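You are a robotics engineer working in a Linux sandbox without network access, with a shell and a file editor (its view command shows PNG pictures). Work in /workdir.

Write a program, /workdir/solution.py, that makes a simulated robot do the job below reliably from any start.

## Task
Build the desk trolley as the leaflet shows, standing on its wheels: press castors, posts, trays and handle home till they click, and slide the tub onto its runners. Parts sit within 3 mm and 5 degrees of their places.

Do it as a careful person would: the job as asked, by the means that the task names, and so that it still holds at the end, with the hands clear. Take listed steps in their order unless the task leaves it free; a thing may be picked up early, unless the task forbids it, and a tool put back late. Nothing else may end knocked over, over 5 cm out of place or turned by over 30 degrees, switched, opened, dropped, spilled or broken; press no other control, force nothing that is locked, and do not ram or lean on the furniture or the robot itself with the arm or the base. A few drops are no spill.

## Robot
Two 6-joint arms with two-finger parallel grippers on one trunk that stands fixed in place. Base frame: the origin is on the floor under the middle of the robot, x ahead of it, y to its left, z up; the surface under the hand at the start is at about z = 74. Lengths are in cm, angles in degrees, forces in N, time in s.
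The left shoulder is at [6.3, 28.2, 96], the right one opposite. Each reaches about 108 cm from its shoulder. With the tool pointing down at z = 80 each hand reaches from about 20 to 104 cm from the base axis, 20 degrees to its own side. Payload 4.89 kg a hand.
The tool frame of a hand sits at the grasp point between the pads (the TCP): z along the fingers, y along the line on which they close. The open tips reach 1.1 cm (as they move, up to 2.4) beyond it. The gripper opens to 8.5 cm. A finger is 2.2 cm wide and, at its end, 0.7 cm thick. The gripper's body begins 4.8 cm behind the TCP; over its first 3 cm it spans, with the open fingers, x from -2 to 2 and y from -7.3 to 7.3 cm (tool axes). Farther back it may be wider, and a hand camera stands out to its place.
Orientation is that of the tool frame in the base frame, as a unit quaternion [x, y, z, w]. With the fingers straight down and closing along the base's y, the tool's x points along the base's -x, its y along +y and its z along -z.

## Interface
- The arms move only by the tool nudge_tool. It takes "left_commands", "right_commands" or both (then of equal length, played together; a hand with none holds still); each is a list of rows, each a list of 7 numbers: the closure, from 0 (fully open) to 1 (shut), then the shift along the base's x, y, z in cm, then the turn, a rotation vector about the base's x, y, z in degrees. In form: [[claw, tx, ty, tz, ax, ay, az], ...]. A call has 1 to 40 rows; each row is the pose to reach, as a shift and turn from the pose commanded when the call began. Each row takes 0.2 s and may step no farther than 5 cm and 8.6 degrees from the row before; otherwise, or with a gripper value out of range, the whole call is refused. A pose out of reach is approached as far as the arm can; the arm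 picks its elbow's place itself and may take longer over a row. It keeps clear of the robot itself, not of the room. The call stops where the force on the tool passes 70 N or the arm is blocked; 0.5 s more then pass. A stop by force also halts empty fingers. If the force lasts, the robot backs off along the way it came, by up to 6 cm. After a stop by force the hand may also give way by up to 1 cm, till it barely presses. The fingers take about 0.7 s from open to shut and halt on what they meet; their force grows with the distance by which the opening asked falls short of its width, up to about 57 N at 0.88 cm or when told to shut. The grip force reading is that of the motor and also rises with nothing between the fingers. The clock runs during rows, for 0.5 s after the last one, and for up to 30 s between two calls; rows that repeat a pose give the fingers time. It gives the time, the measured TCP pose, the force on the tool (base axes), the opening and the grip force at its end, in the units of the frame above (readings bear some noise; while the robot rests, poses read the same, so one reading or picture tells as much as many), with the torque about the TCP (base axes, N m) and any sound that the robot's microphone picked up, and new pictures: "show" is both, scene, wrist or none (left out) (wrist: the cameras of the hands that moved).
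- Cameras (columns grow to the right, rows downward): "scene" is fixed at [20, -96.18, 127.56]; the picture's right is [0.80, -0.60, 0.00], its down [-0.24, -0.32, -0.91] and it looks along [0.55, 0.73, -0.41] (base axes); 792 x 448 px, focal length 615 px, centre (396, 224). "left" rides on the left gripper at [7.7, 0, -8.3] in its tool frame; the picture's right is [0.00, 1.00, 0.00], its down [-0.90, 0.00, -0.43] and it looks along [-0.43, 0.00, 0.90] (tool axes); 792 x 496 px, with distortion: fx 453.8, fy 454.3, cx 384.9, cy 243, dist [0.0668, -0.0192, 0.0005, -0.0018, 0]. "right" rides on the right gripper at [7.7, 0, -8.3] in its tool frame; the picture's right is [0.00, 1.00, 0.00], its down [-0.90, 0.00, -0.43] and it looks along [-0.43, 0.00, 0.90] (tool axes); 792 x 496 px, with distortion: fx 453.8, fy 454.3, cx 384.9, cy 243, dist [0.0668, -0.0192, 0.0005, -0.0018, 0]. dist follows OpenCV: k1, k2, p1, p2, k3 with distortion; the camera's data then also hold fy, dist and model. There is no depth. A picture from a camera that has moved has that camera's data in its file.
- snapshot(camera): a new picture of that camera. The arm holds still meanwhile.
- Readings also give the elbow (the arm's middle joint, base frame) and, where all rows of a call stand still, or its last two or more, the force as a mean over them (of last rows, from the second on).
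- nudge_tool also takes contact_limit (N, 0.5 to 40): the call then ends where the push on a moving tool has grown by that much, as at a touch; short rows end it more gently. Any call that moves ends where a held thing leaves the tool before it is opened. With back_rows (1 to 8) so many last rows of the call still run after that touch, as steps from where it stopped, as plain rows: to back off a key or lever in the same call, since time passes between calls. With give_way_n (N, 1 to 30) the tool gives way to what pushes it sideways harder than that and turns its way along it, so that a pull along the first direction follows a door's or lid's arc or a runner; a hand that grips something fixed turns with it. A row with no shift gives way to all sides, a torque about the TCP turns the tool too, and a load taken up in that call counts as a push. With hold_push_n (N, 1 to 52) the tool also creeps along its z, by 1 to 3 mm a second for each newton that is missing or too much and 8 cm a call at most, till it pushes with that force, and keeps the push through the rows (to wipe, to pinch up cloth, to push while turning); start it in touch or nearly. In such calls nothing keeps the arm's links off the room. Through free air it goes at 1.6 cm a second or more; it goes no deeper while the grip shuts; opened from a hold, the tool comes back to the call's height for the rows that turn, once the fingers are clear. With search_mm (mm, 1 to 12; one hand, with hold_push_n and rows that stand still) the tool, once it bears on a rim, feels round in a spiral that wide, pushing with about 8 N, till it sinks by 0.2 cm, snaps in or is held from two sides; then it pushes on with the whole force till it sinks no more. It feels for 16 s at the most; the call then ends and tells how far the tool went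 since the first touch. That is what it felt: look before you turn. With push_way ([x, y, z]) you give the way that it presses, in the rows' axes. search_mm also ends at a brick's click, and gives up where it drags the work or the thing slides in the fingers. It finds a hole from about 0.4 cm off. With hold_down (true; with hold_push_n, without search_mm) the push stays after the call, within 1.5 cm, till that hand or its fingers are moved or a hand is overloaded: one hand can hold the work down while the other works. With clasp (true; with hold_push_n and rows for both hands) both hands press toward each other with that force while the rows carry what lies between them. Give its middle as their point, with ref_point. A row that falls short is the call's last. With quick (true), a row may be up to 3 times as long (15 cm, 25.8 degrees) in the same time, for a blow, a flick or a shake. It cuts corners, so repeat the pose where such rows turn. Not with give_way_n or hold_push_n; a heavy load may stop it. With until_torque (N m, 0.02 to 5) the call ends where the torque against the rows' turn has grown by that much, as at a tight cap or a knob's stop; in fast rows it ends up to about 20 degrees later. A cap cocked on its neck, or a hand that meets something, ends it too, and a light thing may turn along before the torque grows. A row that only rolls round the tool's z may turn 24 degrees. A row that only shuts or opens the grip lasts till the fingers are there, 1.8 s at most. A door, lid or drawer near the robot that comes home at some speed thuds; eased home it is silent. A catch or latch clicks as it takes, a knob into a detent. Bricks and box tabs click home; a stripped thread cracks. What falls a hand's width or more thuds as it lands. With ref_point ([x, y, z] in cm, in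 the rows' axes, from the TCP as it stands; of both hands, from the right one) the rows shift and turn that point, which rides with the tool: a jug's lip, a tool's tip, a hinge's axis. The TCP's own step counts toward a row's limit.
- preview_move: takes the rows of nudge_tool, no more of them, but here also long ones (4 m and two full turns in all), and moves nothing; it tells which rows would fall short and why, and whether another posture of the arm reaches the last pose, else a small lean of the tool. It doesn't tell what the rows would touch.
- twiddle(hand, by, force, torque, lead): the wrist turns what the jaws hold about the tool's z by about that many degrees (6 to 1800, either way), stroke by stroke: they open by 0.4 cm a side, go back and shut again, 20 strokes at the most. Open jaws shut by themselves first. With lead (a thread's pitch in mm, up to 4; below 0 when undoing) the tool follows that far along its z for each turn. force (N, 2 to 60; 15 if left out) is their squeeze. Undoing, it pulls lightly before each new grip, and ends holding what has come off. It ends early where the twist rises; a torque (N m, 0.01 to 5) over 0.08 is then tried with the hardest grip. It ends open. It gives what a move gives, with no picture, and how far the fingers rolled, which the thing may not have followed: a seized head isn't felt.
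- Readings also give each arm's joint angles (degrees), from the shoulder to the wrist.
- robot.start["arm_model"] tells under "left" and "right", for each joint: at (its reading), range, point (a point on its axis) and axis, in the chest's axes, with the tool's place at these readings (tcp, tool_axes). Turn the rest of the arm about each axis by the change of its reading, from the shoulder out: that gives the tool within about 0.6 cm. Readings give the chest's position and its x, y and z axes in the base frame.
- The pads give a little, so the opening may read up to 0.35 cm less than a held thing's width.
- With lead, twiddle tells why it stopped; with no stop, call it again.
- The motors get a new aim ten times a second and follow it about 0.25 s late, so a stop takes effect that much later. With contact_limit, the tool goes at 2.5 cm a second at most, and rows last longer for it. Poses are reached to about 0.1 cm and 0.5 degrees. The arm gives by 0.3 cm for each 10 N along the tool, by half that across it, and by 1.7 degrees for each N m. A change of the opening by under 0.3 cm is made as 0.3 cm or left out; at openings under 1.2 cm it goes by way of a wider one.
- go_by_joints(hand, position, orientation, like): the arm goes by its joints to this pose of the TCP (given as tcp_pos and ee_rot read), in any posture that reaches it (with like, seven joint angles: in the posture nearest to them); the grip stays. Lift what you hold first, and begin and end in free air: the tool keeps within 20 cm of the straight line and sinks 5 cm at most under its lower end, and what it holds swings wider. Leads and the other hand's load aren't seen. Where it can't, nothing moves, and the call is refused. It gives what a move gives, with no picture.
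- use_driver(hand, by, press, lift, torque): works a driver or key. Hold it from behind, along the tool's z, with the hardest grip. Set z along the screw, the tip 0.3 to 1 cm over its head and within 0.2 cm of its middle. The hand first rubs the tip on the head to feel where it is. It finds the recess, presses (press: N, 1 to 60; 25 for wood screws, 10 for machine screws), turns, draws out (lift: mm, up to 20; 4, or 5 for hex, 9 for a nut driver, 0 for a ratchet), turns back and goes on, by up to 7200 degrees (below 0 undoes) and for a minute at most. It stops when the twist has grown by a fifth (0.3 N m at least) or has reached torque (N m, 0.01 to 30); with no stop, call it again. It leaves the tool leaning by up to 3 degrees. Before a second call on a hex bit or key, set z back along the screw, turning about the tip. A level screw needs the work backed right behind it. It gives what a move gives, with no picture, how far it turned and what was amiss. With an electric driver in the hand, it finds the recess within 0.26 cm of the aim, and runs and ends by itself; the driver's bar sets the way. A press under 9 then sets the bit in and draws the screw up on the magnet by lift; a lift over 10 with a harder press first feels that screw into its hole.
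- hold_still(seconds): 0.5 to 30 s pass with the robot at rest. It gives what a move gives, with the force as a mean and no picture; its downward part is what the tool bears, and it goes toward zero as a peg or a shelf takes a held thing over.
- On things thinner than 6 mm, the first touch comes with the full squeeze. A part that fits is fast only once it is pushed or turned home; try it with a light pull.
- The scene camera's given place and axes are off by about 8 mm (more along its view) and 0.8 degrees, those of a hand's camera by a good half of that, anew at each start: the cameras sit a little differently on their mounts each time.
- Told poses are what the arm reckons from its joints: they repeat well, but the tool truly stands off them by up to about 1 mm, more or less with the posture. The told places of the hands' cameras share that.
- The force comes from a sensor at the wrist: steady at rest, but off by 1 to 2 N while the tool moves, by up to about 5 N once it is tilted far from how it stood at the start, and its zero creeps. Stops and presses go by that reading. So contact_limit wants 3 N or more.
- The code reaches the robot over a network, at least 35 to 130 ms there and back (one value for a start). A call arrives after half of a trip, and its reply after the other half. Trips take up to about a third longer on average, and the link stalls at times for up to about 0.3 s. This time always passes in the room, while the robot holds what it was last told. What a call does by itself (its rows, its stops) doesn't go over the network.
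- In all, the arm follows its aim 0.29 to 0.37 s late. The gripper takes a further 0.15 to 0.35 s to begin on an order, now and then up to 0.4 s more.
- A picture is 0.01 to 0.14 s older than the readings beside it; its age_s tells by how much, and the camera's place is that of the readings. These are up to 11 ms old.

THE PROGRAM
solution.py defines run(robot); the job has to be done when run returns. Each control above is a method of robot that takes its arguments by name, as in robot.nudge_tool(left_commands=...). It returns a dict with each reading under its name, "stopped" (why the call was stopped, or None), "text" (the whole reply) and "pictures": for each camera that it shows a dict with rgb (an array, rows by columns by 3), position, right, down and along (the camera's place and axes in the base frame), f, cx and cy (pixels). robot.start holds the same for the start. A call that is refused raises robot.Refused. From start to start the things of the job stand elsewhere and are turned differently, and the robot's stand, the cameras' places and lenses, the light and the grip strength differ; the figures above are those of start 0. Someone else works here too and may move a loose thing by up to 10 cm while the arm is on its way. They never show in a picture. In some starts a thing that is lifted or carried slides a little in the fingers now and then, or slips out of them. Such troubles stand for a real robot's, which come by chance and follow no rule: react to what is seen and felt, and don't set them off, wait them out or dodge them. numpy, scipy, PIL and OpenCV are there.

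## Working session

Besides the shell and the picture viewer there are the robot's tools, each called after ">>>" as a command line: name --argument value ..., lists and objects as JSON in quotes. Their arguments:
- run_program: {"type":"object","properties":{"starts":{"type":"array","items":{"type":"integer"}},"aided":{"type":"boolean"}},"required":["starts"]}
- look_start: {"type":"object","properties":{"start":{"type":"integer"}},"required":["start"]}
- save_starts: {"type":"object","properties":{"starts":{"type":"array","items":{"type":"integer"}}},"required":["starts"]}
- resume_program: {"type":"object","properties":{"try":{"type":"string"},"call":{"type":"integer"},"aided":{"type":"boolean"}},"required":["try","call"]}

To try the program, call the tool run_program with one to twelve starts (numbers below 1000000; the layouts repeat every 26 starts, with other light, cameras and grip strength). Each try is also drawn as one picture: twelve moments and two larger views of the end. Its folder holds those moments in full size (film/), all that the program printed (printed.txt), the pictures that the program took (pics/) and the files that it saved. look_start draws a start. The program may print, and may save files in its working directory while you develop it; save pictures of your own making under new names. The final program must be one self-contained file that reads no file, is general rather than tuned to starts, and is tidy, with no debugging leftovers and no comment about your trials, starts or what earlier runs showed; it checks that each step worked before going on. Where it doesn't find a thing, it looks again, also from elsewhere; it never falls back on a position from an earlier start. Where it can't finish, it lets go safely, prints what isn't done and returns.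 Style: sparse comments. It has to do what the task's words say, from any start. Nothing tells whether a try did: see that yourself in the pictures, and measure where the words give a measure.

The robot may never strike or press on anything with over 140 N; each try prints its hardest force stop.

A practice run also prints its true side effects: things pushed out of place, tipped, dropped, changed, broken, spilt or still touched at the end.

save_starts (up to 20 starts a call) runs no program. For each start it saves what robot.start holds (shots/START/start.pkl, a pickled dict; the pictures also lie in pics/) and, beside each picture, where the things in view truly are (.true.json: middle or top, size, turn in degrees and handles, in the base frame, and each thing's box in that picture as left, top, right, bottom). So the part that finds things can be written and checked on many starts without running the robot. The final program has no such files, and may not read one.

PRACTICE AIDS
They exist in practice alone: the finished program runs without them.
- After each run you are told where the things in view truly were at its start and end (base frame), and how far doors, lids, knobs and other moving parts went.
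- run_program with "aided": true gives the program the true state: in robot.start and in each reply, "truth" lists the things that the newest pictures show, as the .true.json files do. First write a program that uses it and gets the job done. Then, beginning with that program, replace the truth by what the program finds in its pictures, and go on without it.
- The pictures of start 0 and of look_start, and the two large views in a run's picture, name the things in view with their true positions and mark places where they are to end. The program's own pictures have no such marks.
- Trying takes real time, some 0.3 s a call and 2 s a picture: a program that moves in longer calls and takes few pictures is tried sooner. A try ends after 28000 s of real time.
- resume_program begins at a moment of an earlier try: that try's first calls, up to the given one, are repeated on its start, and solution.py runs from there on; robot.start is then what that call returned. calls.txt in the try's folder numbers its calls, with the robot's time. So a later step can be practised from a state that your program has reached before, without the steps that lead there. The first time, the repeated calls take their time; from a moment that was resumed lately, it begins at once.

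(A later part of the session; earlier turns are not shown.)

```bash
cd /workdir; cat src/i_grasp.py
```

```text
# ---------------------------------------------------------------- taking hold

class Grasp:
    """A tool pose in a part's axes. A castor held by its wheel swings, so it has other such poses later."""

    def __init__(self, T, width, opening, cost=0.0, later=None):
        self.T, self.width, self.opening, self.cost = T, width, opening, cost
        self.swings, self.later = bool(later), later or [(0.0, T)]
        self.back = 6.0

    def run_up(self, T):
        return [backed(T, share * self.back) for share in (0, 0.25, 0.5, 1)]


def jaws(point, closing, lean, depth, way=-Z):
    """The tool pose that has the point between its pads, depth beyond the TCP."""
    R = frame(way, closing) @ turn(Y, -lean)
    return pose(R, point - depth * R[:, 2])


def fan(point, closing, leans, depths, width, opening, cost=0.0, way=-Z, fussy=1 / 60):
    """Grasps that share a closing line; the first lean and depth are the best."""
    return [Grasp(jaws(point, side * closing, lean, depth, way), width, opening,
                  cost + fussy * abs(lean - leans[0]) + 0.4 * abs(depth - depths[0]))
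            for side in (1, -1) for lean in leans for depth in depths]


def castor_grasps():
    grasps = []
    for side, depth, opening in itertools.product((Y, -Y), (1.3, 1.8, 2.3), (4.2, 3.4)):
        later = [(abs(lean - 25) / 80, jaws(AXLE, side, lean, depth)) for lean in (25, 10, 40, -10, -25)]
        grasps += [Grasp(jaws(AXLE, side, lean, depth), WHEEL_WIDTH, opening, 0.6 * depth - 0.4 * opening + 0.9, later)
                   for lean in range(0, 360, 12)]
    leans = [side * lean for lean in range(35, 126, 10) for side in (1, -1)]
    grasps += fan(AXLE + 0.05 * X, X, leans, (1.2, 1.7, 2.2), 3.1, 4.6, 1.0, fussy=0)
    for z, spin in itertools.product((0, -0.5), (0, 65, 90, 115)):
        grasps += fan(z * Z, turn(Z, spin) @ Y, leans, (1.6, 1.9), 1.45, 2.4, 1.5, fussy=0)
    return grasps


def post_grasps():
    return [grasp for spin in range(0, 180, 15) for below, cost in ((1.2, 0), (2.6, 0.5))
            for grasp in fan((POST - below) * Z, turn(Z, spin) @ Y, (30, 20, 40, 50, 58), (0, 0.8, 1.6, 2.3), 2.0, 3.6, cost)]


def wall_grasps(point, closing, cost=0.0):
    return fan(np.array(point), closing, (10, -5, 25, -20, 35, -35, 45), (1.7, 2.1, 2.5), WALL, 3.0, cost, fussy=1 / 120)


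def tray_grasps():
    long = [((x, k * (WALL_Y - WALL / 2), 1.4), Y, abs(x) / 15) for k in (1, -1) for x in (-5, -2.5, 0, 2.5, 5)]
    short = [((k * (WALL_X - WALL / 2), y, 1.4), X, 1.0) for k in (1, -1) for y in (-1.5, 0, 1.5)]
    return [grasp for spot in long + short for grasp in wall_grasps(*spot)]


def bar_grasps(rolls, leans, places, depths):
    return [grasp for roll in rolls for y in places
            for grasp in fan(BAR + y * Y, turn(Y, roll) @ X, leans, depths, 1.58, 3.4, abs(y) / 8, turn(Y, roll) @ -Z, 1 / 120)]


def leg_grasps():
    """By one leg of the handle, which leaves its bar to the other hand."""
    return [grasp for side in (np.eye(3), MIRROR) for spot, width in ((LEG[0] - 0.6 * Z, 2.02), ((LEG[1] + LEG[2]) / 2, 1.6))
            for grasp in fan(spot @ side, Y, range(0, 360, 15), (1.0, 1.4, 1.7, 2.1), width, 3.4, 2 - width, fussy=0)]


def base_grasps():
    """Over the floor and the rim of a long side, from beside it."""
    grasps = [grasp for k in (1, -1) for x in (0, 2, -2)
              for grasp in fan(np.array([x, k * (WALL_Y - 1.5), RIM / 2]), Z, (0, 6, -6, 12, -12, 24, -24), (1.2, 1.7),
                               2.55, 4.6, abs(x) / 5, -k * Y)]
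    for grasp in grasps:
        grasp.back = 3.6
    return grasps


def touches(point, width, way=-Z):
    """The fingertips a little above a point, ready to press it."""
    return [Grasp(jaws(point - (0.7 + 1.1 * abs(np.sin(np.radians(lean)))) * way, turn(Z, spin) @ Y, lean, fingertip(width), way),
                  width, width, abs(lean) / 25) for spin in range(0, 360, 15) for lean in (0, 8, 16, 25)]


def nudges(way):
    """Tool poses with the open fingertips at the tub's wall, to push it that way."""
    for lean, side in itertools.product(np.radians((40, 50, 30)), (-X, X)):
        cos, sin = np.cos(lean), np.sin(lean)
        yield jaws(1.4 * Z - TUB_WALL * way - 1.1 * (cos * way + sin * Z), side * way[1], 0, fingertip(4.5), sin * way - cos * Z)


GRASPS = {"castor": castor_grasps(), "post": post_grasps(), "shelf": tray_grasps(), "top": tray_grasps(),
          "handle": leg_grasps(), "base": base_grasps(),
          "tub": [grasp for k in (1, -1) for x in (0, 2, -2) for grasp in wall_grasps((x, k * 5.9, 2.4), Y, abs(x) / 6)]}


def slant(poses):
    """A cost for tools that don't point down."""
    return (np.degrees(np.arccos(np.clip(-poses[:, 2, 2], -1, 1))) / 60) ** 2


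Plan = collections.namedtuple("Plan", "cost arm grasp hold goal")


class Handler(Looker):
    """Takes things up and puts them down."""

    def choose(self, thing, grasps, goals=None, arms=None, extra=(), skip=(), held=False):
        """The easiest free grasp with which the thing can be set into one of the goals, given as (cost, pose)."""
        known = {}

        def tightness(arm, grasp, T, placing):
            key = arm, grasp.opening, placing, (T.round(3) + 0.0).tobytes()
            if key not in known:
                things = self.around(arm, [self.other(arm), thing, *skip]) + list(extra)
                poses = grasp.run_up(T)
                room = self.clearance(arm, poses[:1], things, grasp.opening, 1.0)[0]
                if room > 0:
                    room = self.clearance(arm, poses + [shifted(T, up * Z) for up in (1.5, 4)], things, grasp.opening, 1.0).min()
                if room > 0 and not placing:
                    room = min(room, self.clearance(arm, poses, [thing], grasp.opening, 1.0).min())
                known[key] = np.inf if room < 0.17 else 2 * max(0.6 - room, 0)
            return known[key]

        picks = thing.T @ np.array([grasp.T for grasp in grasps])
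        options = []
        for arm in arms or self.arms:
            first = np.array([grasp.cost for grasp in grasps]) + (0 if held else arm.strain(picks) + slant(picks))
            options += [(cost, arm, k) for k, cost in enumerate(first) if cost < 5]
        best = Plan(np.inf, None, None, None, None)
        for cost, arm, k in sorted(options, key=lambda option: option[0]):
            if cost >= best.cost:
                break
            grasp, ends = grasps[k], [(0.0, grasps[k].T, None)]
            if goals:
                ends = [(a + b, hold, j) for a, hold in grasp.later for j, (b, _) in enumerate(goals)]
                tools = np.array([goals[j][1] @ hold for _, hold, j in ends])
                more = np.array([end[0] for end in ends]) + arm.strain(tools) + slant(tools)
                ends = [(more[n], *ends[n][1:]) for n in np.argsort(more) if cost + more[n] < best.cost]
            if ends and not held:
                cost += tightness(arm, grasp, picks[k], False)
            for more, hold, j in ends:
                if cost + more >= best.cost:
                    break
                total = cost + more + (tightness(arm, grasp, goals[j][1] @ hold, True) if goals else 0)
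                if total < best.cost:
                    best = Plan(total, arm, grasp, hold, j)
        return best if best.arm else None

    def approach(self, arm, thing, grasp, spread):
        """Brings the open fingers round the thing, after a last look at it."""
        self.spread(arm, grasp.opening)
        self.travel(arm, backed(thing.T @ grasp.T, grasp.back))
        if not confirm([self.look(arm)], thing, spread, bodies(self.things, thing)):
            raise Trouble(f"the {thing.name} is not where it was")
        other = self.other(arm)
        if other.load is thing:
            other.hold = inv(other.T) @ thing.T
        T = thing.T @ grasp.T
        if self.clearance(arm, grasp.run_up(T), width=grasp.opening, care=1).min() < 0:
            raise Trouble(f"there is no room for the fingers at the {thing.name}")
        if not (self.settle(arm, backed(T, min(4, grasp.back))) and self.slide(arm, T, 0.8, 6) and apart(arm.T, T)[0] < 0.3):
            self.slide(arm, backed(T, grasp.back))
            raise Trouble(f"the fingers didn't get to the {thing.name}")

    def seize(self, arm, thing, grasp, spread):
        self.approach(arm, thing, grasp, spread)
        self.close(arm, thing, grasp)

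    def close(self, arm, thing, grasp):
        arm.grasp = grasp
        self.spread(arm, 0)
        if abs(arm.width - grasp.width) > 0.2 + 0.06 * grasp.width:
            self.let_go(arm)
            raise Trouble(f"the fingers missed the {thing.name}")

    def take(self, arm, thing, grasp):
        spread = [0.3, 0.3, 0.1, 1, 1, 3] if thing.name == "castor" or self.other(arm).load else [0.4, 0.4, 0.08, 0.3, 0.3, 2]
        self.seize(arm, thing, grasp, spread)
        arm.load, arm.hold, arm.held_width = thing, inv(arm.T) @ thing.T, arm.width
        arm.lay = thing.T[:3, :3]

    def pick(self, arm, thing, grasp):
        self.take(arm, thing, grasp)
        self.shift(arm, 4 * Z, 1.5)

    def let_go(self, arm):
        grasp, arm.grasp, arm.load = arm.grasp, None, None
        self.spread(arm, grasp.opening)
        ways = [backed(arm.aim, 6), shifted(arm.aim, 6 * Z), shifted(backed(arm.aim, 4), 4 * Z)]
        rooms = [self.clearance(arm, course(arm.side, arm.aim, T, 1.0), width=arm.gap).min() for T in ways]
        self.slide(arm, ways[int(np.argmax(np.array(rooms) + (0.2, 0, 0)))], 2.0)

    def set_down(self, arm, T):
        """Lowers the load to that pose, or till it touches, and lets go."""
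        goal = T @ inv(arm.hold)
        self.travel(arm, shifted(goal, 3.5 * Z))
        self.slide(arm, goal, 0.35, 5)
        self.relax(arm)
        arm.load.T = T
        self.let_go(arm)

    def elbow_room(self, things):
        """For each cell of the plan: how far it is from the things and from the table's edges."""
        free = (open_table(self.table, self.leaflet) & (PLAN[..., 0] > self.table.edge + 2)).astype(np.uint8)
        for thing in things:
            cv2.fillConvexPoly(free, cv2.convexHull(cells(thing.corners())[:, ::-1].copy()), 0)
        return CELL * cv2.distanceTransform(free, cv2.DIST_L2, 5)

    def put_aside(self, arm, avoid=(), serves=None):
        """Lays the load on a free spot of the table, the way that it lay before."""
        thing = arm.load
        room = self.elbow_room([other for other in self.things[2:] if other is not thing] + list(avoid))
        spots = PLAN[::4, ::4][room[::4, ::4] > 2]
        poses, costs = [], []
        for yaw in range(-150, 181, 30):
            R = turn(Z, yaw) @ arm.lay
            T = np.tile(resting(thing.shape, pose(R, -R @ np.mean(thing.bounds, 0))), (len(spots), 1, 1))
            balls = filling(thing.shape, 0.8)
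            under = apply(T[0], balls[:, :3])[:, :2] + spots[:, None]
            gap = (room[tuple(np.moveaxis(cells(under), 2, 0))] - balls[:, 3]).min(1)
            T[:, :2, 3] += spots
            tools = T @ inv(arm.hold)
            cost = arm.strain(tools) + slant(tools) + np.linalg.norm(spots - thing.middle[:2], axis=1) / 40 + abs(yaw) / 300
            poses += list(T[gap > 0.8])
            costs += list((cost + np.maximum(4.5 - gap, 0) ** 2 / 5)[gap > 0.8])
        grasp = Grasp(inv(arm.hold), arm.grasp.width, arm.grasp.opening)
        tried = []
        for k in np.argsort(costs)[:np.isfinite(costs).sum()]:
            T = poses[k]
            if len(tried) < 60 and all(far > 6 or bent > 20 for far, bent in (apart(T, other) for other in tried)):
                tried.append(T)
                if self.choose(thing, [grasp], [(0.0, T)], [arm], held=True) and (not serves or serves(T)):
                    return self.set_down(arm, T)
        raise Trouble(f"there is no free spot for the {thing.name}")

    def hand_over(self, giver, grasps, goals=None):
        """Passes the load to the other hand, in a grasp that serves one of the goals."""
        taker, thing = self.other(giver), giver.load
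        giving, balls = Thing("hand", hand_shape(3.4), inv(giver.hold)), filling(hand_shape(3.4), 0.3)
        fits = lambda grasp: min((giving.distance(apply(T, balls[:, :3]), 3) - balls[:, 3]).min() for T in grasp.run_up(grasp.T))
        plans = [self.choose(thing, [grasp], goals, [taker], held=True) for grasp in grasps if grasp.cost < 0.4 and fits(grasp) > 1]
        places = np.tile(np.eye(4), (20000, 1, 1))
        places[:, :3, :3] = Rotation.random(len(places), self.random).as_matrix()
        places[:, :3, 3] = self.random.uniform((self.table.edge + 10, -45, 84), (self.table.edge + 22, 30, 112), (len(places), 3))
        gives = places @ inv(giver.hold)
        first = giver.strain(gives) + slant(gives) + (places[:, 2, 3] - TABLE) / 20
        places, gives, first = (k[first < 4] for k in (places, gives, first))
        options = []
        for plan in filter(None, plans):
            takes = places @ plan.grasp.T
            cost = first + plan.cost + taker.strain(takes) + slant(takes)
            options += [(cost[k], k, plan) for k in np.argsort(cost)[:150] if np.isfinite(cost[k])]
        rest = self.around(giver, [taker, thing])
        for _, k, plan in sorted(options, key=lambda option: option[0])[:1500]:
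            give, take = giver.grasp.run_up(gives[k]), plan.grasp.run_up(places[k] @ plan.grasp.T)
            if (self.clearance(giver, give, rest).min() > 2.5 and self.clearance(taker, take, rest, 3.4).min() > 2.5
                    and self.clearance(taker, take, giver.things(give[0], 3.4), 3.4).min() > 0.8
                    and self.clearance(giver, give, taker.things(take[0], 3.4), 3.4).min() > 0.8):
                break
        else:
            raise Trouble(f"there is no room to pass the {thing.name} on")
        self.travel(giver, gives[k])
        self.measure(giver)
        self.take(taker, thing, plan.grasp)
        taker.lay = giver.lay
        self.let_go(giver)
        return plan

    def measure(self, arm, spots=(), helps=1):
        """Finds afresh how the load sits in the hand and, with spots on it to watch, where the trolley stands."""
        helper, thing = self.other(arm), arm.load
        P = apply(thing.T, thing.core[::1 + len(thing.core) // 12])
        P = np.vstack([P, *itertools.islice(itertools.cycle(spots), len(P) // 2)])
        self.pause()
        views = [self.look(arm)]
        if helps == 1:
            views.append(self.watch(helper, P, thing, [views[0].eye]))
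        for _ in range(helps if helps > 1 else 0):
            views.append(self.watch(helper, P, thing, [view.eye for view in views[1:]], (64, 75, 84)))
        swings = arm.grasp.swings
        if swings:
            thing.T = thing.T @ about_axle(arm.swing)
        pivot = AXLE if swings else apply(inv(arm.hold), 1.2 * Z)
        fit = thing.fit([0.3, 0.06, 0.3, 2.5, 8 if swings else 4, 1.5], axes=arm.T[:3, :3], pivot=pivot)
        starts = (lambda fit: [fit.T @ about_axle(by) for by in (-15, -10, -5, 5, 10, 15)]) if swings else jogged
        if len(spots):
            self.trolley.T = self.levelled(self.trolley.T)
            others = bodies([other for other in self.things if other is not thing], self.trolley)
            fits = register(views, [fit, self.trolley.fit(STANDING)], others, 1, starts)
        else:
            fits = [refit(views, fit, bodies(self.things, thing), starts=starts)]
        if min(fit.score for fit in fits) < TRUSTED:
            raise Trouble(f"the {thing.name} or the trolley is not where it was")
        for body, fit in zip((thing, self.trolley), fits):
            body.T = fit.T
        if swings:
            arm.swing = np.degrees(np.arctan2(-thing.T[2, 0], thing.T[2, 2]))
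            thing.T = thing.T @ about_axle(-arm.swing)
        arm.hold = inv(arm.T) @ thing.T
```

```bash
cd /workdir; sed -n 1,260p src/j_job.py
```

```text
# ---------------------------------------------------------------- the job

HARDEST = 52
DEPTH = 1.1
TOP = pose(None, 2 * TIER * Z)
HANDLE_SEAT = shifted(TOP, (CORNERS[0, 0], 0, RIM))
TUB_HOME = shifted(TOP, -(TUB_HANGS + TUB_RIM) * Z)
BAR_GRASPS = bar_grasps((0, 15, -15, 30, -30, 45, -45), (0, 20, -20, 35, -35), (0, 1.5, -1.5), (1.0, 1.7))
END_GRASPS = wall_grasps((WALL / 2 - WALL_X, 0, 2 * TIER + 1.4), X)


def side_grasps(side):
    return [grasp for x in (0, 2.5, -2.5, 5, -5)
            for grasp in wall_grasps((x, side[1] * (WALL_Y - WALL / 2), 2 * TIER + 1.4), Y, abs(x) / 25)] + END_GRASPS


def both_ways(seat):
    return [(0.0, seat @ flat(0, 0, 0, yaw)) for yaw in (0, 180)]


class Builder(Handler):
    """Puts the trolley together. A seat is a part's pose in the trolley's axes, once it is home."""

    def __init__(self, robot):
        super().__init__(robot)
        self.tub, self.tub_off = None, 0.0
        self.unloaded = np.zeros(3)

    def goals(self, seats):
        return [(cost, self.trolley.T @ seat) for cost, seat in seats]

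    def fetch(self, name, seats, grasps=None, avoid=()):
        """Takes up a loose part so that it can go into one of the seats; gives the arm and that seat."""
        if not self.parts(name):
            raise Trouble(f"no {name} is in view")
        plan_for = lambda thing, *skip: self.choose(thing, grasps or GRASPS[name], self.goals(seats), None, avoid, skip)
        thing = min(self.parts(name), key=lambda thing: getattr(plan_for(thing), "cost", 100 - bool(self.any_grasp(thing))))
        for _ in range(4):
            self.inspect(thing)
            plan = plan_for(thing)
            if plan:
                self.pick(plan.arm, thing, plan.grasp)
                if plan.grasp.swings:
                    plan.arm.hold, plan.arm.swing = inv(plan.hold), -19.0
                return plan.arm, seats[plan.goal][1]
            plan = self.any_grasp(thing)
            if not plan:
                self.make_room(thing)
                continue
            self.pick(plan.arm, thing, plan.grasp)
            if name == "handle":
                if not self.choose(thing, grasps, self.goals(seats), [self.other(plan.arm)], held=True):
                    plan = self.hand_over(plan.arm, GRASPS[name])
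                plan = self.hand_over(plan.arm, grasps, self.goals(seats))
                return plan.arm, seats[plan.goal][1]
            self.put_aside(plan.arm, serves=lambda T: getattr(plan_for(new_part(name, T), thing), "cost", np.inf) < 4)
        raise Trouble(f"the {name} can't be gripped as it has to be")

    def any_grasp(self, thing, skip=()):
        """A grasp with which the thing can also be put down again."""
        apron = Thing("apron", Shape().box((self.table.edge - 8, -99, TABLE - 1), (self.table.edge, 99, TABLE), 0), np.eye(4))
        return self.choose(thing, GRASPS[thing.name], extra=[apron], skip=skip)

    def make_room(self, thing):
        """Moves a neighbour that keeps the fingers from the thing."""
        near = [other for other in self.parts() + [self.trolley] * (not self.upright) if other is not thing]
        near = sorted(near, key=lambda other: room_for(thing, [thing.T], [other], 9)[0])[:3]
        for skip in [[other] for other in near] + [near[:2], near]:
            if getattr(self.any_grasp(thing, skip), "cost", np.inf) < 3:
                for other in skip:
                    if other is self.trolley:
                        return self.drag(self.way_off(thing))
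                    if self.any_grasp(other):
                        return self.clear_away(other, Thing("zone", Shape().box(thing.bounds[0] - 3, thing.bounds[1] + 3), thing.T))
        raise Trouble(f"the {thing.name} can't be gripped where it lies")

    def clear_away(self, part, zone):
        self.inspect(part)
        plan = self.any_grasp(part)
        if not plan:
            raise Trouble(f"the {part.name} is in the way")
        self.pick(plan.arm, part, plan.grasp)
        self.put_aside(plan.arm, [zone])

    def tool_for(self, arm, seat):
        return self.trolley.T @ seat @ inv(arm.hold)

    def bring(self, arm, seat, offset, spots=(0.3 * Z,)):
        """Holds the load off its seat by offset, with the load and the trolley measured there."""
        self.travel(arm, shifted(self.tool_for(arm, seat), offset + 1.2 * unit(offset)))
        for _ in range(3):
            before = self.tool_for(arm, seat)
            self.measure(arm, (self.trolley.T @ seat)[:3, 3] + spots, 1 if arm.load.name in ("castor", "post") else 2)
            if not self.settle(arm, shifted(self.tool_for(arm, seat), offset), 5):
                break
            far, bent = apart(before, self.tool_for(arm, seat))
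            if far < 0.5 and bent < 3:
                return
        raise Trouble(f"the {arm.load.name} didn't come to its place")

    def insert(self, arm, seat):
        """Lowers the load into its seat as far as it goes freely; gives the tool's pose for when it is home."""
        for _ in range(4):
            self.bring(arm, seat, (DEPTH + 1.0) * Z)
            self.unloaded, self.snapped = arm.force, False
            if (self.thread if arm.grasp.swings else self.probe)(arm, seat):
                return self.tool_for(arm, seat)
            self.shift(arm, 1.5 * Z)
            wedged = (arm.force - self.unloaded)[2] < -1.4
            if wedged:
                self.slide(arm, shifted(self.tool_for(arm, seat), 0.15 * Z), 0.3, 12)
                return self.tool_for(arm, seat)
        raise Trouble(f"the {arm.load.name} doesn't go into its place")

    def thread(self, arm, seat):
        """Sets the tip of a hanging castor in its hole, then brings the stem upright."""
        goal, home = self.tool_for(arm, seat), self.trolley.T @ seat
        tip = apply(home @ about_axle(arm.swing), -STEM * Z) - apply(home, -STEM * Z)
        self.settle(arm, shifted(goal, (DEPTH + 0.4) * Z - tip))
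        for by in ((DEPTH - 0.2) * Z - tip, (DEPTH - 0.4) * Z, 0.15 * Z):
            if not self.slide(arm, shifted(goal, by), 0.3, 5):
                break
        return arm.T[2, 3] - goal[2, 3] < 0.5

    def probe(self, arm, seat):
        """Dips the load into its seat; where it meets the rim, again a little aside. Wide parts tilt, so they get less push."""
        goal, first = self.tool_for(arm, seat), self.random.uniform(0, 360)
        low, entered, step = (0.3, 1.02, 0.14) if arm.load.name == "post" else (0.65, 0.9, 0.09)
        for aside in [0 * X] + [turn(Z, first + 60 * k) @ (step * X) for k in range(6)]:
            over, dipped = (shifted(goal, aside + height * Z) for height in (DEPTH + 0.45, low))
            up = shifted(arm.aim, max(over[2, 3] - arm.aim[2, 3], 0) * Z)
            self.follow(arm, [up, up, over, over, *straight(over, dipped, 0.2), dipped], contact_limit=20)
            if arm.T[2, 3] - goal[2, 3] < entered:
                if arm.load.name != "post":
                    self.slide(arm, shifted(goal, aside + 0.15 * Z), 0.2, 8)
                return True
        return False

    def press(self, arm, floor, way=-Z):
        """Pushes on step by step till a click is heard, but not below floor; tells whether it was."""
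        for _ in range(14):
            if self.snapped or (arm.force - self.unloaded)[2] > HARDEST or arm.T[2, 3] < floor:
                break
            self.shift(arm, 0.35 * way)
        self.relax(arm)
        return self.snapped

    def poke(self, thing, point):
        """Presses a point of a seated part with the shut fingertips."""
        plan = self.choose(thing, touches(point, 0.0))
        if not plan:
            raise Trouble(f"the {thing.name} can't be reached to press it")
        arm = plan.arm
        self.approach(arm, thing, plan.grasp, [0.2, 0.2, 0.05, 0.1, 0.1, 1])
        self.unloaded, self.snapped = arm.force, False
        done = self.press(arm, arm.T[2, 3] - 1.6)
        self.shift(arm, 6 * Z)
        if not done:
            raise Trouble(f"the {thing.name} didn't click home")

    def attach(self, thing, seat):
        shape = Shape().add(self.trolley.shape, np.zeros(3))
        if thing.name == "castor":
            shape.add(SWIVEL, seat[:3, 3] - SWIVEL.rods[0][1])
            self.wheel_seats.append(seat)
        else:
            shape.add(thing.shape, seat[:3, 3])
        if thing.name == "top":
            self.trolley.T = self.trolley.T @ pose(seat[:3, :3])
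        self.trolley.reshape(shape)
        self.things.remove(thing)
        self.wanted[thing.name] -= 1

    def check_seated(self, arm, thing, seat):
        """Looks whether a part that has been let go of lies in its seat."""
        P = apply(thing.T, thing.core[::1 + len(thing.core) // 12])
        views = [self.watch(self.other(arm), P, thing)]
        views.append(self.watch(arm, P, thing, [views[0].eye]))
        self.trolley.T = self.levelled(self.trolley.T)
        fits = register(views, [thing.fit([0.3, 0.3, 0.3, 4, 4, 2]), self.trolley.fit(STANDING)])
        thing.T, self.trolley.T = (fit.T for fit in fits)
        corners = CORNERS[:2] * (0, 1, 0) if thing.name == "handle" else CORNERS
        off = np.linalg.norm(apply(thing.T, corners) - apply(self.trolley.T @ seat, corners), axis=1).max()
        if min(fit.score for fit in fits) < TRUSTED or off > 1.15:
            raise Trouble(f"the {thing.name} doesn't lie in its seat")

    def mount_castor(self, corner):
        outward = heading(np.sign(corner))
        seats = [(abs(by) / 60, flat(*corner[:2], -STUB, outward + by) @ UPSIDE_DOWN) for by in range(-165, 181, 15)]
        arm, seat = self.fetch("castor", seats)
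        for _ in range(3):
            goal = self.insert(arm, seat)
            if self.press(arm, goal[2, 3] - 0.35):
                castor = arm.load
                self.let_go(arm)
                return self.attach(castor, seat)
            self.shift(arm, 3 * Z)
        raise Trouble("the castor didn't click home")

    def mount_post(self, corner, tier):
        arm, seat = self.fetch("post", [(0.0, flat(*corner[:2], tier * TIER + RIM, spin)) for spin in range(0, 360, 15)])
        post = arm.load
        done = self.press(arm, self.insert(arm, seat)[2, 3] - 0.5)
        self.let_go(arm)
        if not done:
            post.T = self.trolley.T @ seat
            self.poke(post, POST * Z)
        self.attach(post, seat)

    def mount_tray(self, name, tier):
        seats = both_ways(pose(None, tier * TIER * Z))
        if name == "top":
            seats = [(2.0 * ((self.trolley.T @ seat)[1, 0] > 0), seat) for _, seat in seats]
        arm, seat = self.fetch(name, seats)
        tray = arm.load
        self.insert(arm, seat)
        self.relax(arm)
        self.let_go(arm)
        self.check_seated(arm, tray, seat)
        self.poke(tray, FLOOR * Z)
        self.attach(tray, seat)

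    def steady(self, arm, grasps, avoid):
        """Takes hold of the trolley's top, clear of what the other arm is going to do; follows how that shifts it."""
        plan = self.choose(self.trolley, grasps, arms=[arm], extra=avoid)
        if not plan:
            raise Trouble("the trolley can't be held")
        seen = lambda: adjust([self.look(arm)], [self.trolley.fit(LYING)], FINE, others=bodies(self.things, self.trolley)).T
        measured = self.trolley.T
        self.approach(arm, self.trolley, plan.grasp, STANDING)
        self.trolley.T = before = seen()
        self.close(arm, self.trolley, plan.grasp)
        self.trolley.T = seen() @ inv(before) @ (measured if apart(measured, before)[0] < 0.6 else before)

    def mount_handle(self):
        arm, seat = self.fetch("handle", [(0.0, HANDLE_SEAT)], BAR_GRASPS)
        handle = arm.load
        self.insert(arm, seat)
        self.relax(arm)
        self.let_go(arm)
        self.check_seated(arm, handle, seat)
        outward = self.trolley.T[:3, 0]
        arm = self.left if outward[1] > 0 else self.right
        for inward in (0.4, 0.25, 0.55):
            plan = self.choose(handle, bar_grasps((0, 15), (10, 0, -10, 25), (0,), (1.0,)), arms=[arm])
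            if not plan:
                break
            if not self.other(arm).grasp:
                self.steady(self.other(arm), END_GRASPS, arm.things(handle.T @ plan.grasp.T, 3.4))
            self.seize(arm, handle, plan.grasp, [0.3, 0.3, 0.1, 2, 2, 1])
            self.unloaded, self.snapped = arm.force, False
            start = arm.aim
            done = self.press(arm, arm.T[2, 3] - 1.0, -Z - inward * outward)
            self.slide(arm, start)
            self.let_go(arm)
            if done:
                self.let_go(self.other(arm))
                return self.attach(handle, seat)
        raise Trouble("the handle didn't click home")
```

```bash
cd /workdir; sed -n 261,500p src/j_job.py; cat src/h_look.py
```

```text
    def hang_tub(self):
        """Slides the tub onto its runners as far as the fingers can hold it."""
        out = Y * -np.sign(self.trolley.T[0, 1])
        away = lambda by: by * self.trolley.T[:3, :3] @ out
        plan = self.choose(self.trolley, side_grasps(-out), arms=[self.left])
        avoid = [Thing(thing.name, thing.shape, shifted(thing.T, away(by) - 3 * Y)) for by in (0, -10)
                 for thing in (self.left.things(self.trolley.T @ plan.grasp.T, 3.0) if plan else ())]
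        arm, seat = self.fetch("tub", both_ways(shifted(TUB_HOME, 5.2 * out + 0.25 * Z)), avoid=avoid)
        tub, holder = arm.load, self.other(arm)
        grip = arm.T[:3, 3] + 1.2 * arm.T[:3, 2]
        arm.hold = inv(arm.T) @ swung(tub.T, turn(np.cross(Z, tub.middle - grip), TUB_SAG), grip)
        self.measure(arm, helps=0)
        mouth = [x * self.trolley.T[:3, 0] + away(2) + z * Z for x in (-9, 9) for z in (-5, 5)]
        for _ in range(4):
            self.bring(arm, seat, away(9.5), mouth)
            self.steady(holder, side_grasps(-out), arm.things(self.tool_for(arm, seat), 3.0) + arm.things())
            goal = self.tool_for(arm, seat)
            self.settle(arm, shifted(goal, away(8.3)), 5)
            if self.slide(arm, shifted(goal, away(6)), 0.25, 4) and self.slide(arm, goal, 0.8, 8):
                break
            self.slide(arm, shifted(goal, away(9.5)), 1.0)
            self.let_go(holder)
        else:
            raise Trouble("the tub doesn't go onto its runners")
        self.shift(arm, -0.3 * Z)
        arm.grasp = Grasp(arm.grasp.T, WALL, 1.8)
        self.let_go(arm)
        self.tub, self.tub_off = tub, 5.2 * out[1]
        tub.name, self.wanted["tub"] = "hanging tub", 0

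    def locate_tub(self, arm):
        """Finds how far the tub hangs from the middle of its runners."""
        tub, views = self.tub, []
        tub.T = self.trolley.T @ shifted(TUB_HOME, self.tub_off * Y)
        front = -5.9 * np.sign(tub.T[0, 1])
        P, ahead = apply(tub.T, [(x, front, z) for x in (-5.9, 5.9) for z in (0.5, 3.3)]), apply(tub.T, 6 * front * Y)
        for _ in range(2):
            views.append(self.watch(arm, P, tub, [ahead] + [view.eye for view in views], (64, 75, 84), (24, 30, 36)))
        fits = register(views, [tub.fit([0.15, 0.5, 0.05, 0.5, 0.5, 1], axes=tub.T[:3, :3]), self.trolley.fit(STANDING)], pinned=0)
        if min(fit.score for fit in fits) < TRUSTED:
            raise Trouble("the tub doesn't hang on its runners")
        tub.T, self.trolley.T = (fit.T for fit in fits)
        self.tub_off = (inv(self.trolley.T) @ tub.T)[1, 3]

    def push_tub(self):
        """Pushes the tub to the middle of its runners with the fingertips, while the other hand holds the trolley."""
        free = [arm for arm in self.arms if not arm.grasp]
        arm = min(free, key=lambda arm: math.dist(arm.T[:3, 3], self.tub.middle))
        for _ in range(5):
            self.locate_tub(arm)
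            if abs(self.tub_off) < 0.24:
                self.tub = None
                return
            way = -np.sign(self.tub_off) * Y
            along = self.trolley.T[:3, :3] @ way
            for tool in nudges(way):
                end = self.trolley.T @ shifted(TUB_HOME, -0.05 * way) @ tool
                start = shifted(end, -(abs(self.tub_off) + 2.5) * along)
                if self.clearance(arm, straight(start, end, 1.0), self.around(arm, [self.tub]), 4.5).min() > 0.2:
                    break
            else:
                raise Trouble("the tub can't be reached to push it")
            if not self.other(arm).grasp:
                self.steady(self.other(arm), side_grasps(way), arm.things(start, 4.5) + arm.things(end, 4.5))
            self.spread(arm, 4.5)
            self.travel(arm, start)
            self.settle(arm, start)
            self.slide(arm, end, 0.4, 8)
            self.pause()
            self.tub_off = -way[1] * min((end - arm.T)[:3, 3] @ along + 0.05, abs(self.tub_off))
            self.tub.T = self.trolley.T @ shifted(TUB_HOME, self.tub_off * Y)
            self.shift(arm, -4 * along, 2.0)
        raise Trouble("the tub is not in the middle of its runners")

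    def sites(self, depths):
        """Places for the trolley to stand on, so far from the table's edge; the first depth is the best."""
        y = self.trolley.T[1, 3]
        sites = [(abs(dx - depths[0]) / 5 + abs(dy) / 20 + abs(yaw) / 25, flat(self.table.edge + dx, y + dy, TABLE + WHEELS_HIGH, end + yaw))
                 for dx in depths for dy in (0, -3, 3, -6, 6, -10, 10) for yaw in (0, 10, -10, 20, -20) for end in (90, -90)]
        room = room_for(self.trolley, [T for _, T in sites], self.things[1:], 4)
        return [(cost + (4 - gap) / 3, T) for (cost, T), gap in zip(sites, room) if gap > 0.8]

    def way_off(self, thing):
        """A short free way for the base that takes it off the thing."""
        start, others, ways = self.trolley.T, self.things[1:], []
        least = min(room_for(self.trolley, [start], others)[0], 0.5) - 0.05
        for far, way in itertools.product((2, 3.5, 5, 7), range(0, 360, 15)):
            path = straight(start, shifted(start, turn(Z, way) @ (far * X)), 1.0)
            if path[-1][0, 3] > self.table.edge + 10 and room_for(self.trolley, path, others, 1).min() > least:
                gaps = [room_for(self.trolley, path[-1:], things, 4)[0] for things in ([thing], self.parts())]
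                ways.append((gaps[0] + gaps[1] / 2 - far / 10, path))
        if not ways:
            raise Trouble("the base is hemmed in")
        return max(ways, key=lambda way: way[0])[1]

    def way_to_edge(self, things):
        """The freest way for the base to where a long side overhangs the table's edge."""
        start, ways = self.trolley.T, []
        square = turn(Z, -wrap(heading(start[:3, 0]) - 90, 180)) @ start[:3, :3]
        for dy, first in itertools.product((0, 1, -1, 2, -2, 4, -4, 6, -6, 9, -9), (0, 0.5, 1)):
            end = pose(square, (self.table.edge + WALL_Y - 3.5, start[1, 3] + dy, start[2, 3]))
            via = pose(square, start[:3, 3] + first * dy * Y)
            path = [T for a, b in ((start, via), (via, end)) for T in straight(a, b, 1.0)]
            ways.append((min(room_for(self.trolley, path[1:], things).min(), 1.5) - abs(dy) / 40, path))
        return max(ways, key=lambda way: way[0])

    def drag(self, path):
        """Moves the upturned base under the open fingertips."""
        plan = self.choose(self.trolley, touches(np.zeros(3), 6.0, Z), [(0.0, path[-1])])
        if not plan:
            raise Trouble("the base can't be reached to move it")
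        arm = plan.arm
        self.approach(arm, self.trolley, plan.grasp, STANDING)
        self.unloaded = arm.force
        for _ in range(8):
            if (arm.force - self.unloaded)[2] < 7:
                self.shift(arm, -0.25 * Z if (arm.force - self.unloaded)[2] > 2 else -0.4 * Z)
        hold = inv(self.trolley.T) @ arm.aim
        self.follow(arm, [shifted(T, (self.trolley.T - T)[2, 3] * Z) @ hold for T in path + path[-1:]])
        self.trolley.T = arm.aim @ inv(hold)
        self.shift(arm, 7 * Z)
        self.locate_trolley(arm)

    def drag_to_edge(self):
        """Clears the base's way, and what the trolley is going to stand in front of, and drags it."""
        path = self.way_to_edge(self.holders + self.parts("shelf", "top", "tub"))[1]
        y = path[-1][1, 3]
        lane = Thing("lane", Shape().box((self.table.edge, y - 13, TABLE), (self.table.edge + 60, y + 13, TABLE + 9)), np.eye(4))
        for part in self.parts():
            if room_for(self.trolley, path, [part]).min() < 0.8 or lane.distance(part.middle[None])[0] < 0:
                self.clear_away(part, lane)
        self.drag(self.way_to_edge(self.things[1:])[1])

    def carry_base(self, grasps, depths):
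        sites = self.sites(depths)
        plan = sites and self.choose(self.trolley, grasps, sites)
        if plan:
            self.pick(plan.arm, self.trolley, plan.grasp)
            self.set_down(plan.arm, sites[plan.goal][1])
            self.locate_trolley(plan.arm)
        return plan

    def turn_over(self):
        """Stands the base on its wheels, well back from the table's edge."""
        for _ in range(4):
            if not self.upright and not self.carry_base(GRASPS["base"], (13, 12, 11)):
                self.drag_to_edge()
        if not self.upright:
            raise Trouble("the base can't be turned over")
        if self.trolley.T[0, 3] < self.table.edge + 15:
            self.carry_base(GRASPS["shelf"], (19, 17, 21))

    def recover(self):
        """Frees the hands, and looks at everything afresh."""
        for arm in self.arms:
            if arm.grasp and not arm.load:
                self.let_go(arm)
        for arm in self.arms:
            if arm.load:
                views, corners = [], apply(self.trolley.T, CORNERS)
                with contextlib.suppress(Trouble):
                    for _ in range(3):
                        views.append(self.watch(self.other(arm), corners, self.trolley, [view.eye for view in views],
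                                                (20, 35, 50), (42, 48)))
                    self.find_trolley(views)
                self.put_aside(arm)
        self.take_stock(self.sweep(3))

    def persist(self, step, *args):
        for left in range(5, -1, -1):
            try:
                if left < 5:
                    self.recover()
                return step(*args)
            except Trouble as trouble:
                print(f"{trouble}; {'looking again' if left else 'giving up'}")
                if not left:
                    raise

    def far_first(self):
        return sorted(CORNERS, key=lambda corner: -math.dist(apply(self.trolley.T, corner), self.left.shoulder))

    def build(self):
        self.calibrate()
        for corner in self.far_first():
            self.persist(self.mount_castor, corner)
        self.persist(self.turn_over)
        for tier, tray in enumerate(("shelf", "top")):
            for corner in self.far_first():
                self.persist(self.mount_post, corner, tier)
            self.persist(self.mount_tray, tray, tier + 1)
        self.persist(self.mount_handle)
        self.persist(self.hang_tub)
        self.persist(self.push_tub)

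    def withdraw(self):
        """Lets go of everything, and takes the hands away."""
        for arm in sorted(self.arms, key=lambda arm: arm.load is None):
            try:
                if arm.load:
                    self.put_aside(arm)
            except Trouble:
                self.slide(arm, shifted(arm.aim, (TABLE - arm.load.corners()[:, 2].min()) * Z), 0.5, 5)
            if arm.grasp:
                self.let_go(arm)
        for arm in self.arms:
            with contextlib.suppress(Trouble):
                self.park(arm)

    def undone(self):
        return [f"{count} x {name}" for name, count in self.wanted.items() if count] + ["pushing the tub in"] * bool(self.tub)


def run(robot):
    builder = Builder(robot)
    try:
        builder.build()
    except Trouble:
        print("Not done:", ", ".join(builder.undone()))
    else:
        print("The trolley is built.")
    with contextlib.suppress(Trouble):
        builder.withdraw()
# ---------------------------------------------------------------- taking stock

KIT = {"castor": 4, "post": 8, "shelf": 1, "top": 1, "handle": 1, "tub": 1}
SHAPES = {"castor": castor_shape(), "post": post_shape(), "shelf": tray_shape("shelf"), "top": tray_shape("top"),
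          "handle": handle_shape(), "tub": tub_shape()}
SWIVEL = Shape().rod(0 * Z, (WHEELS_HIGH - STUB - 0.1) * Z, 2.4, 0, (0, 0))
STANDING = [0.5, 0.5, 0.08, 0.1, 0.1, 2]


def new_part(name, T=None):
    return Thing(name, SHAPES[name], T, (BLACK, GREY) if name == "castor" else (CREAM,))


class Looker(Mover):
    """Keeps track of the loose parts, and of the trolley, whose axes are those of its base."""

    def __init__(self, robot):
        super().__init__(robot)
        self.trolley = Thing("base", tray_shape("base"))
        self.wanted = dict(KIT)
        self.table = self.leaflet = None
        self.holders, self.wheel_seats = [], []

    def parts(self, *names):
        return [thing for thing in self.things if thing.name in (names or KIT)]

    @property
    def upright(self):
        return self.trolley.T[2, 2] > 0

    def levelled(self, T):
        """The trolley's pose as it must be on the table: on its wheels, or on its rim."""
        level = flat(*T[:2, 3], TABLE + WHEELS_HIGH, heading(T[:3, 0]))
        return level if T[2, 2] > 0 else shifted(level, (RIM - WHEELS_HIGH) * Z) @ UPSIDE_DOWN

    def sweep(self, scatter=0.0):
        """Pictures of the whole table from above."""
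        views = []
        for arm, ys in ((self.right, (-8, -32, -56)), (self.left, (-6, 14, 34))):
            self.park(self.other(arm))
            self.spread(arm, OPEN)
            for x, y, pitch in [(70, y, 4) for y in ys] + [(97, y, 24) for y in ys[::-1]]:
                point = (x, y, TABLE) + scatter * self.random.uniform(-1, 1, 3)
                poses = [self.drawn_in(arm, sighting(point, distance, 0.5 * arm.bearing(point), pitch))
                         for distance in (44, 49, 54)]
                free = self.clearance(arm, poses) > 1.5
                if free.any():
                    self.travel(arm, poses[int(free.argmax())])
                    views.append(self.look(arm))
        return views

    def circle(self, arm, point):
        """Pictures of one spot from many sides, with the hand rolled both ways."""
        views = []
        for distance, yaw, pitch, roll in ((30, 0, 15, 0), (29, 0, 20, 85), (27, 40, 42, 0), (23, 0, 40, 0),
                                           (27, -40, 42, 0), (29, 0, 20, -85), (25, 0, 0, 0)):
            poses = [sighting(point, distance + back, arm.bearing(point) + yaw, pitch + more, roll)
                     for back in (0, 4, 8) for more in (0, 8, 16, 24)]
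            free = self.clearance(arm, poses) > 1.5
            if free.any():
                self.travel(arm, poses[int(free.argmax())])
                views.append(self.look(arm))
        return views

    def calibrate(self):
        """Finds how the hand cameras sit on their mounts, from pictures of the trays."""
        room = Thing("room", Shape().box((45, -95, 60), (130, 70, 86), 0).box((90, -50, 60), (130, 35, 90), 0)
                     .box((96, -50, 60), (130, 35, 102), 0), np.eye(4))
        self.things = [room]
        trays = [self.trolley, new_part("shelf"), new_part("top")]
        for scatter in (0, 4, 4):
            wide = self.sweep(scatter)
            found = find_trays(wide, trays, (), [0.6, 0.6, 0.8, 0.05, 0.05, 4], 1)
            if found:
                break
        else:
            raise Trouble("the three trays are not in view")
        for tray, fit in zip(trays, found):
            tray.T = resting(tray.shape, fit.T)
        room.reshape(Shape().box((45, -95, 60), (130, 70, 85), 0))
        self.things = [room, find_table(wide)[1]]
        close = []
        for arm in (self.left, self.right):
            self.park(self.other(arm))
            close += self.circle(arm, self.trolley.middle)
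        self.align_cameras(trays, wide, close)
        self.table, self.leaflet = find_table(wide)
        self.things = [self.table, self.leaflet, self.trolley]
        self.take_stock(wide + close)

    def align_cameras(self, trays, wide, close):
        mounts = [Mount(arm.camera) for arm in self.arms]
        fits = [tray.fit([1, 1, 0.02, 0.05, 0.05, 3]) for tray in trays]
        for fit, tray in zip(fits, trays):
            fit.views = wide + close if tray is self.trolley else best_views(wide, tray, 4)
        adjust(wide + close, fits, ((30, True), (22, True)) + COARSE + FINE[2:], mounts)
        for fit, tray in zip(fits, trays):
            tray.T = fit.T
        if fits[0].score < TRUSTED:
            raise Trouble("the cameras don't agree on the base")

    def find_trolley(self, views):
        trolley = self.trolley
        trolley.T = self.levelled(trolley.T)
        others = bodies(self.things, trolley)
        if confirm(views, trolley, STANDING, others):
            return
        tiers = 2 - self.wanted["shelf"] - self.wanted["top"]
        sides = [np.eye(4)] * (not self.wanted["castor"]) + [UPSIDE_DOWN] * (self.wanted["post"] == KIT["post"])
        fits = []
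        for side in sides:
            height = self.levelled(side)[2, 3] - TABLE + (2.2 + TIER * tiers) * (side[2, 2] > 0)
            for T in find_rectangles(views, (20.9, 13.9), height, (CREAM,), 3, self.parts("shelf", "top", "tub")):
                poses = [self.levelled(T @ flat(0, 0, 0, yaw) @ side) for yaw in (0, 180)]
                poses.sort(key=lambda T: apart(T, trolley.T)[1])
                fits.append(best_fit(views, trolley, poses[:1 + (tiers == 2)], LYING, others))
        fits = [fit for fit in fits if fit.score > TRUSTED]
        if not fits:
            raise Trouble("the trolley is not in view")
        trolley.T = max(fits, key=lambda fit: fit.score - apart(fit.T, trolley.T)[0] / 100).T

    def take_stock(self, views):
        """Checks the things that are known against the views, and seeks the parts that are missing."""
        for thing in self.holders + self.parts():
            if thing.name == "castor" or not confirm(views, thing, LYING, bodies(self.things, thing)):
                self.things.remove(thing)
        self.holders = [thing for thing in self.holders if thing in self.things]
        self.find_trolley(views)
        missing = lambda name: self.wanted[name] - len(self.parts(name))
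        known = lambda: self.things[1:]
        trays = [new_part(name) for name in ("shelf", "top") if missing(name)]
        for tray, fit in zip(trays, find_trays(views, trays, known()) if trays else ()):
            self.note(tray.name, fit)
        if missing("tub"):
            self.note("tub", find_tub(views, new_part("tub"), known()))
        for size in BLOCKS:
            if all(holder.size != size for holder in self.holders):
                found = find_block(views, size, known())
                self.holders += found
                self.things += found
                if found and size == BLOCKS[0]:
                    self.things += find_racked_posts(views, found[0], known())[:max(missing("post"), 0)]
        free = open_table(self.table, self.leaflet)
        for name in ("handle", "post"):
            while missing(name) > 0 and self.note(name, find_slender(views, new_part(name), known(), free)):
                pass
        if missing("castor") > 0:
            self.things += find_castors(views, known() + self.wheels(), free, missing("castor"))

    def wheels(self):
        return [Thing("wheel", SWIVEL, self.trolley.T @ seat, (BLACK, GREY)) for seat in self.wheel_seats]

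    def note(self, name, fit):
        if fit and fit.score > TRUSTED:
            self.things.append(new_part(name, fit.T))
            return True

    def watch(self, arm, P, but=None, eyes=(), pitches=(38, 52, 64, 75), distances=(23, 29, 36)):
        """A picture with the points in sight, taken from another side than the eyes."""
        centre = P.mean(0)
        poses = np.array([sighting(centre, distance, arm.bearing(centre) + yaw, pitch)
                          for distance in distances for pitch in pitches for yaw in range(-105, 106, 15)])
        lenses = (poses @ LENS)[:, :3, 3]
        cost = arm.strain(poses) + np.linalg.norm(lenses - centre, axis=1) / 20
        cost += np.linalg.norm(poses[:, :3, 3] - arm.T[:3, 3], axis=1) / 80
        for eye in eyes:
            cost += 1.5 * (unit(lenses - centre) @ unit(eye - centre)) ** 2
        other = self.other(arm)
        things = self.around(arm, [] if other.grasp else [other])
        screens = [(inv(thing.T), thing) for thing in things if thing is not but and thing is not self.table]
        queue = [(cost[k], False, k) for k in np.nonzero(np.isfinite(cost))[0]]
        heapq.heapify(queue)
        tries = 0
        while queue and tries < 6:
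            value, judged, k = heapq.heappop(queue)
            if not judged:
                hidden = np.zeros(len(P), bool)
                for back, thing in screens:
                    eye, Q = apply(back, lenses[k]), apply(back, P)
                    if thing.crate.hides(eye, Q).any():
                        hidden |= thing.shape.hides(eye, Q)
                heapq.heappush(queue, (value + 3 * hidden.mean(), True, k))
            elif self.clearance(arm, poses[[k]], things, care=4)[0] > 3:
                tries += 1
                if self.route(arm, poses[k], things)[0]:
                    self.travel(arm, poses[k])
                    return self.look(arm)
        raise Trouble("there is no free place to look from")

    def nearer(self, thing):
        return min(self.arms, key=lambda arm: math.dist(arm.shoulder, thing.middle))

    def inspect(self, thing):
        """Finds from close by how a small part lies."""
        if thing.name not in ("castor", *SEARCHES) or thing.name == "post" and thing.T[2, 2] > 0.99:
            return
        arm, views = self.nearer(thing), []
        for pitches in ((10, 25, 40), (45, 58), (45, 58)):
            views.append(self.watch(arm, apply(thing.T, thing.core), thing, [view.eye for view in views], pitches,
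                                    (19, 24, 31) if thing.name == "castor" else (23, 29, 36)))
        rest = [other for other in self.things[1:] if other is not thing]
        if thing.name == "castor":
            return self.inspect_castors(views, thing)
        if not confirm(views, thing, LOOSE, bodies(rest)):
            thing.T = fit_loose(views, thing, thing.middle[:2], 1.5, rest).T
            if not confirm(views, thing, LOOSE, bodies(rest), FINE):
                raise Trouble(f"the {thing.name} is not where it was")

    def inspect_castors(self, views, first):
        """Finds a castor afresh, and with it those that lie close by."""
        off = lambda castor, spot=first.middle: math.dist(castor.middle, spot)
        near = sorted((castor for castor in self.parts("castor") if off(castor) < 6), key=off)
        known = [thing for thing in self.things[1:] if thing not in near] + self.wheels()
        found = find_castors(views, known, np.linalg.norm(PLAN - first.middle[:2], axis=2) < 7, len(near))
        if not found:
            raise Trouble("the castor is not where it was")
        unseen = sorted(near, key=lambda old: min(off(new, old.middle) for new in found))[len(found):]
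        for old, new in zip([castor for castor in near if castor not in unseen], sorted(found, key=off)):
            old.T = new.T
        if first in unseen:
            raise Trouble("the castor is not where it was")

    def locate_trolley(self, arm):
        self.trolley.T = self.levelled(self.trolley.T)
        corners = apply(self.trolley.T, CORNERS)
        view = self.watch(arm, corners, self.trolley, pitches=(15, 28, 40), distances=(29, 34, 40))
        if not confirm([view], self.trolley, STANDING, bodies(self.things, self.trolley)):
            raise Trouble("the trolley is not where it was")
```

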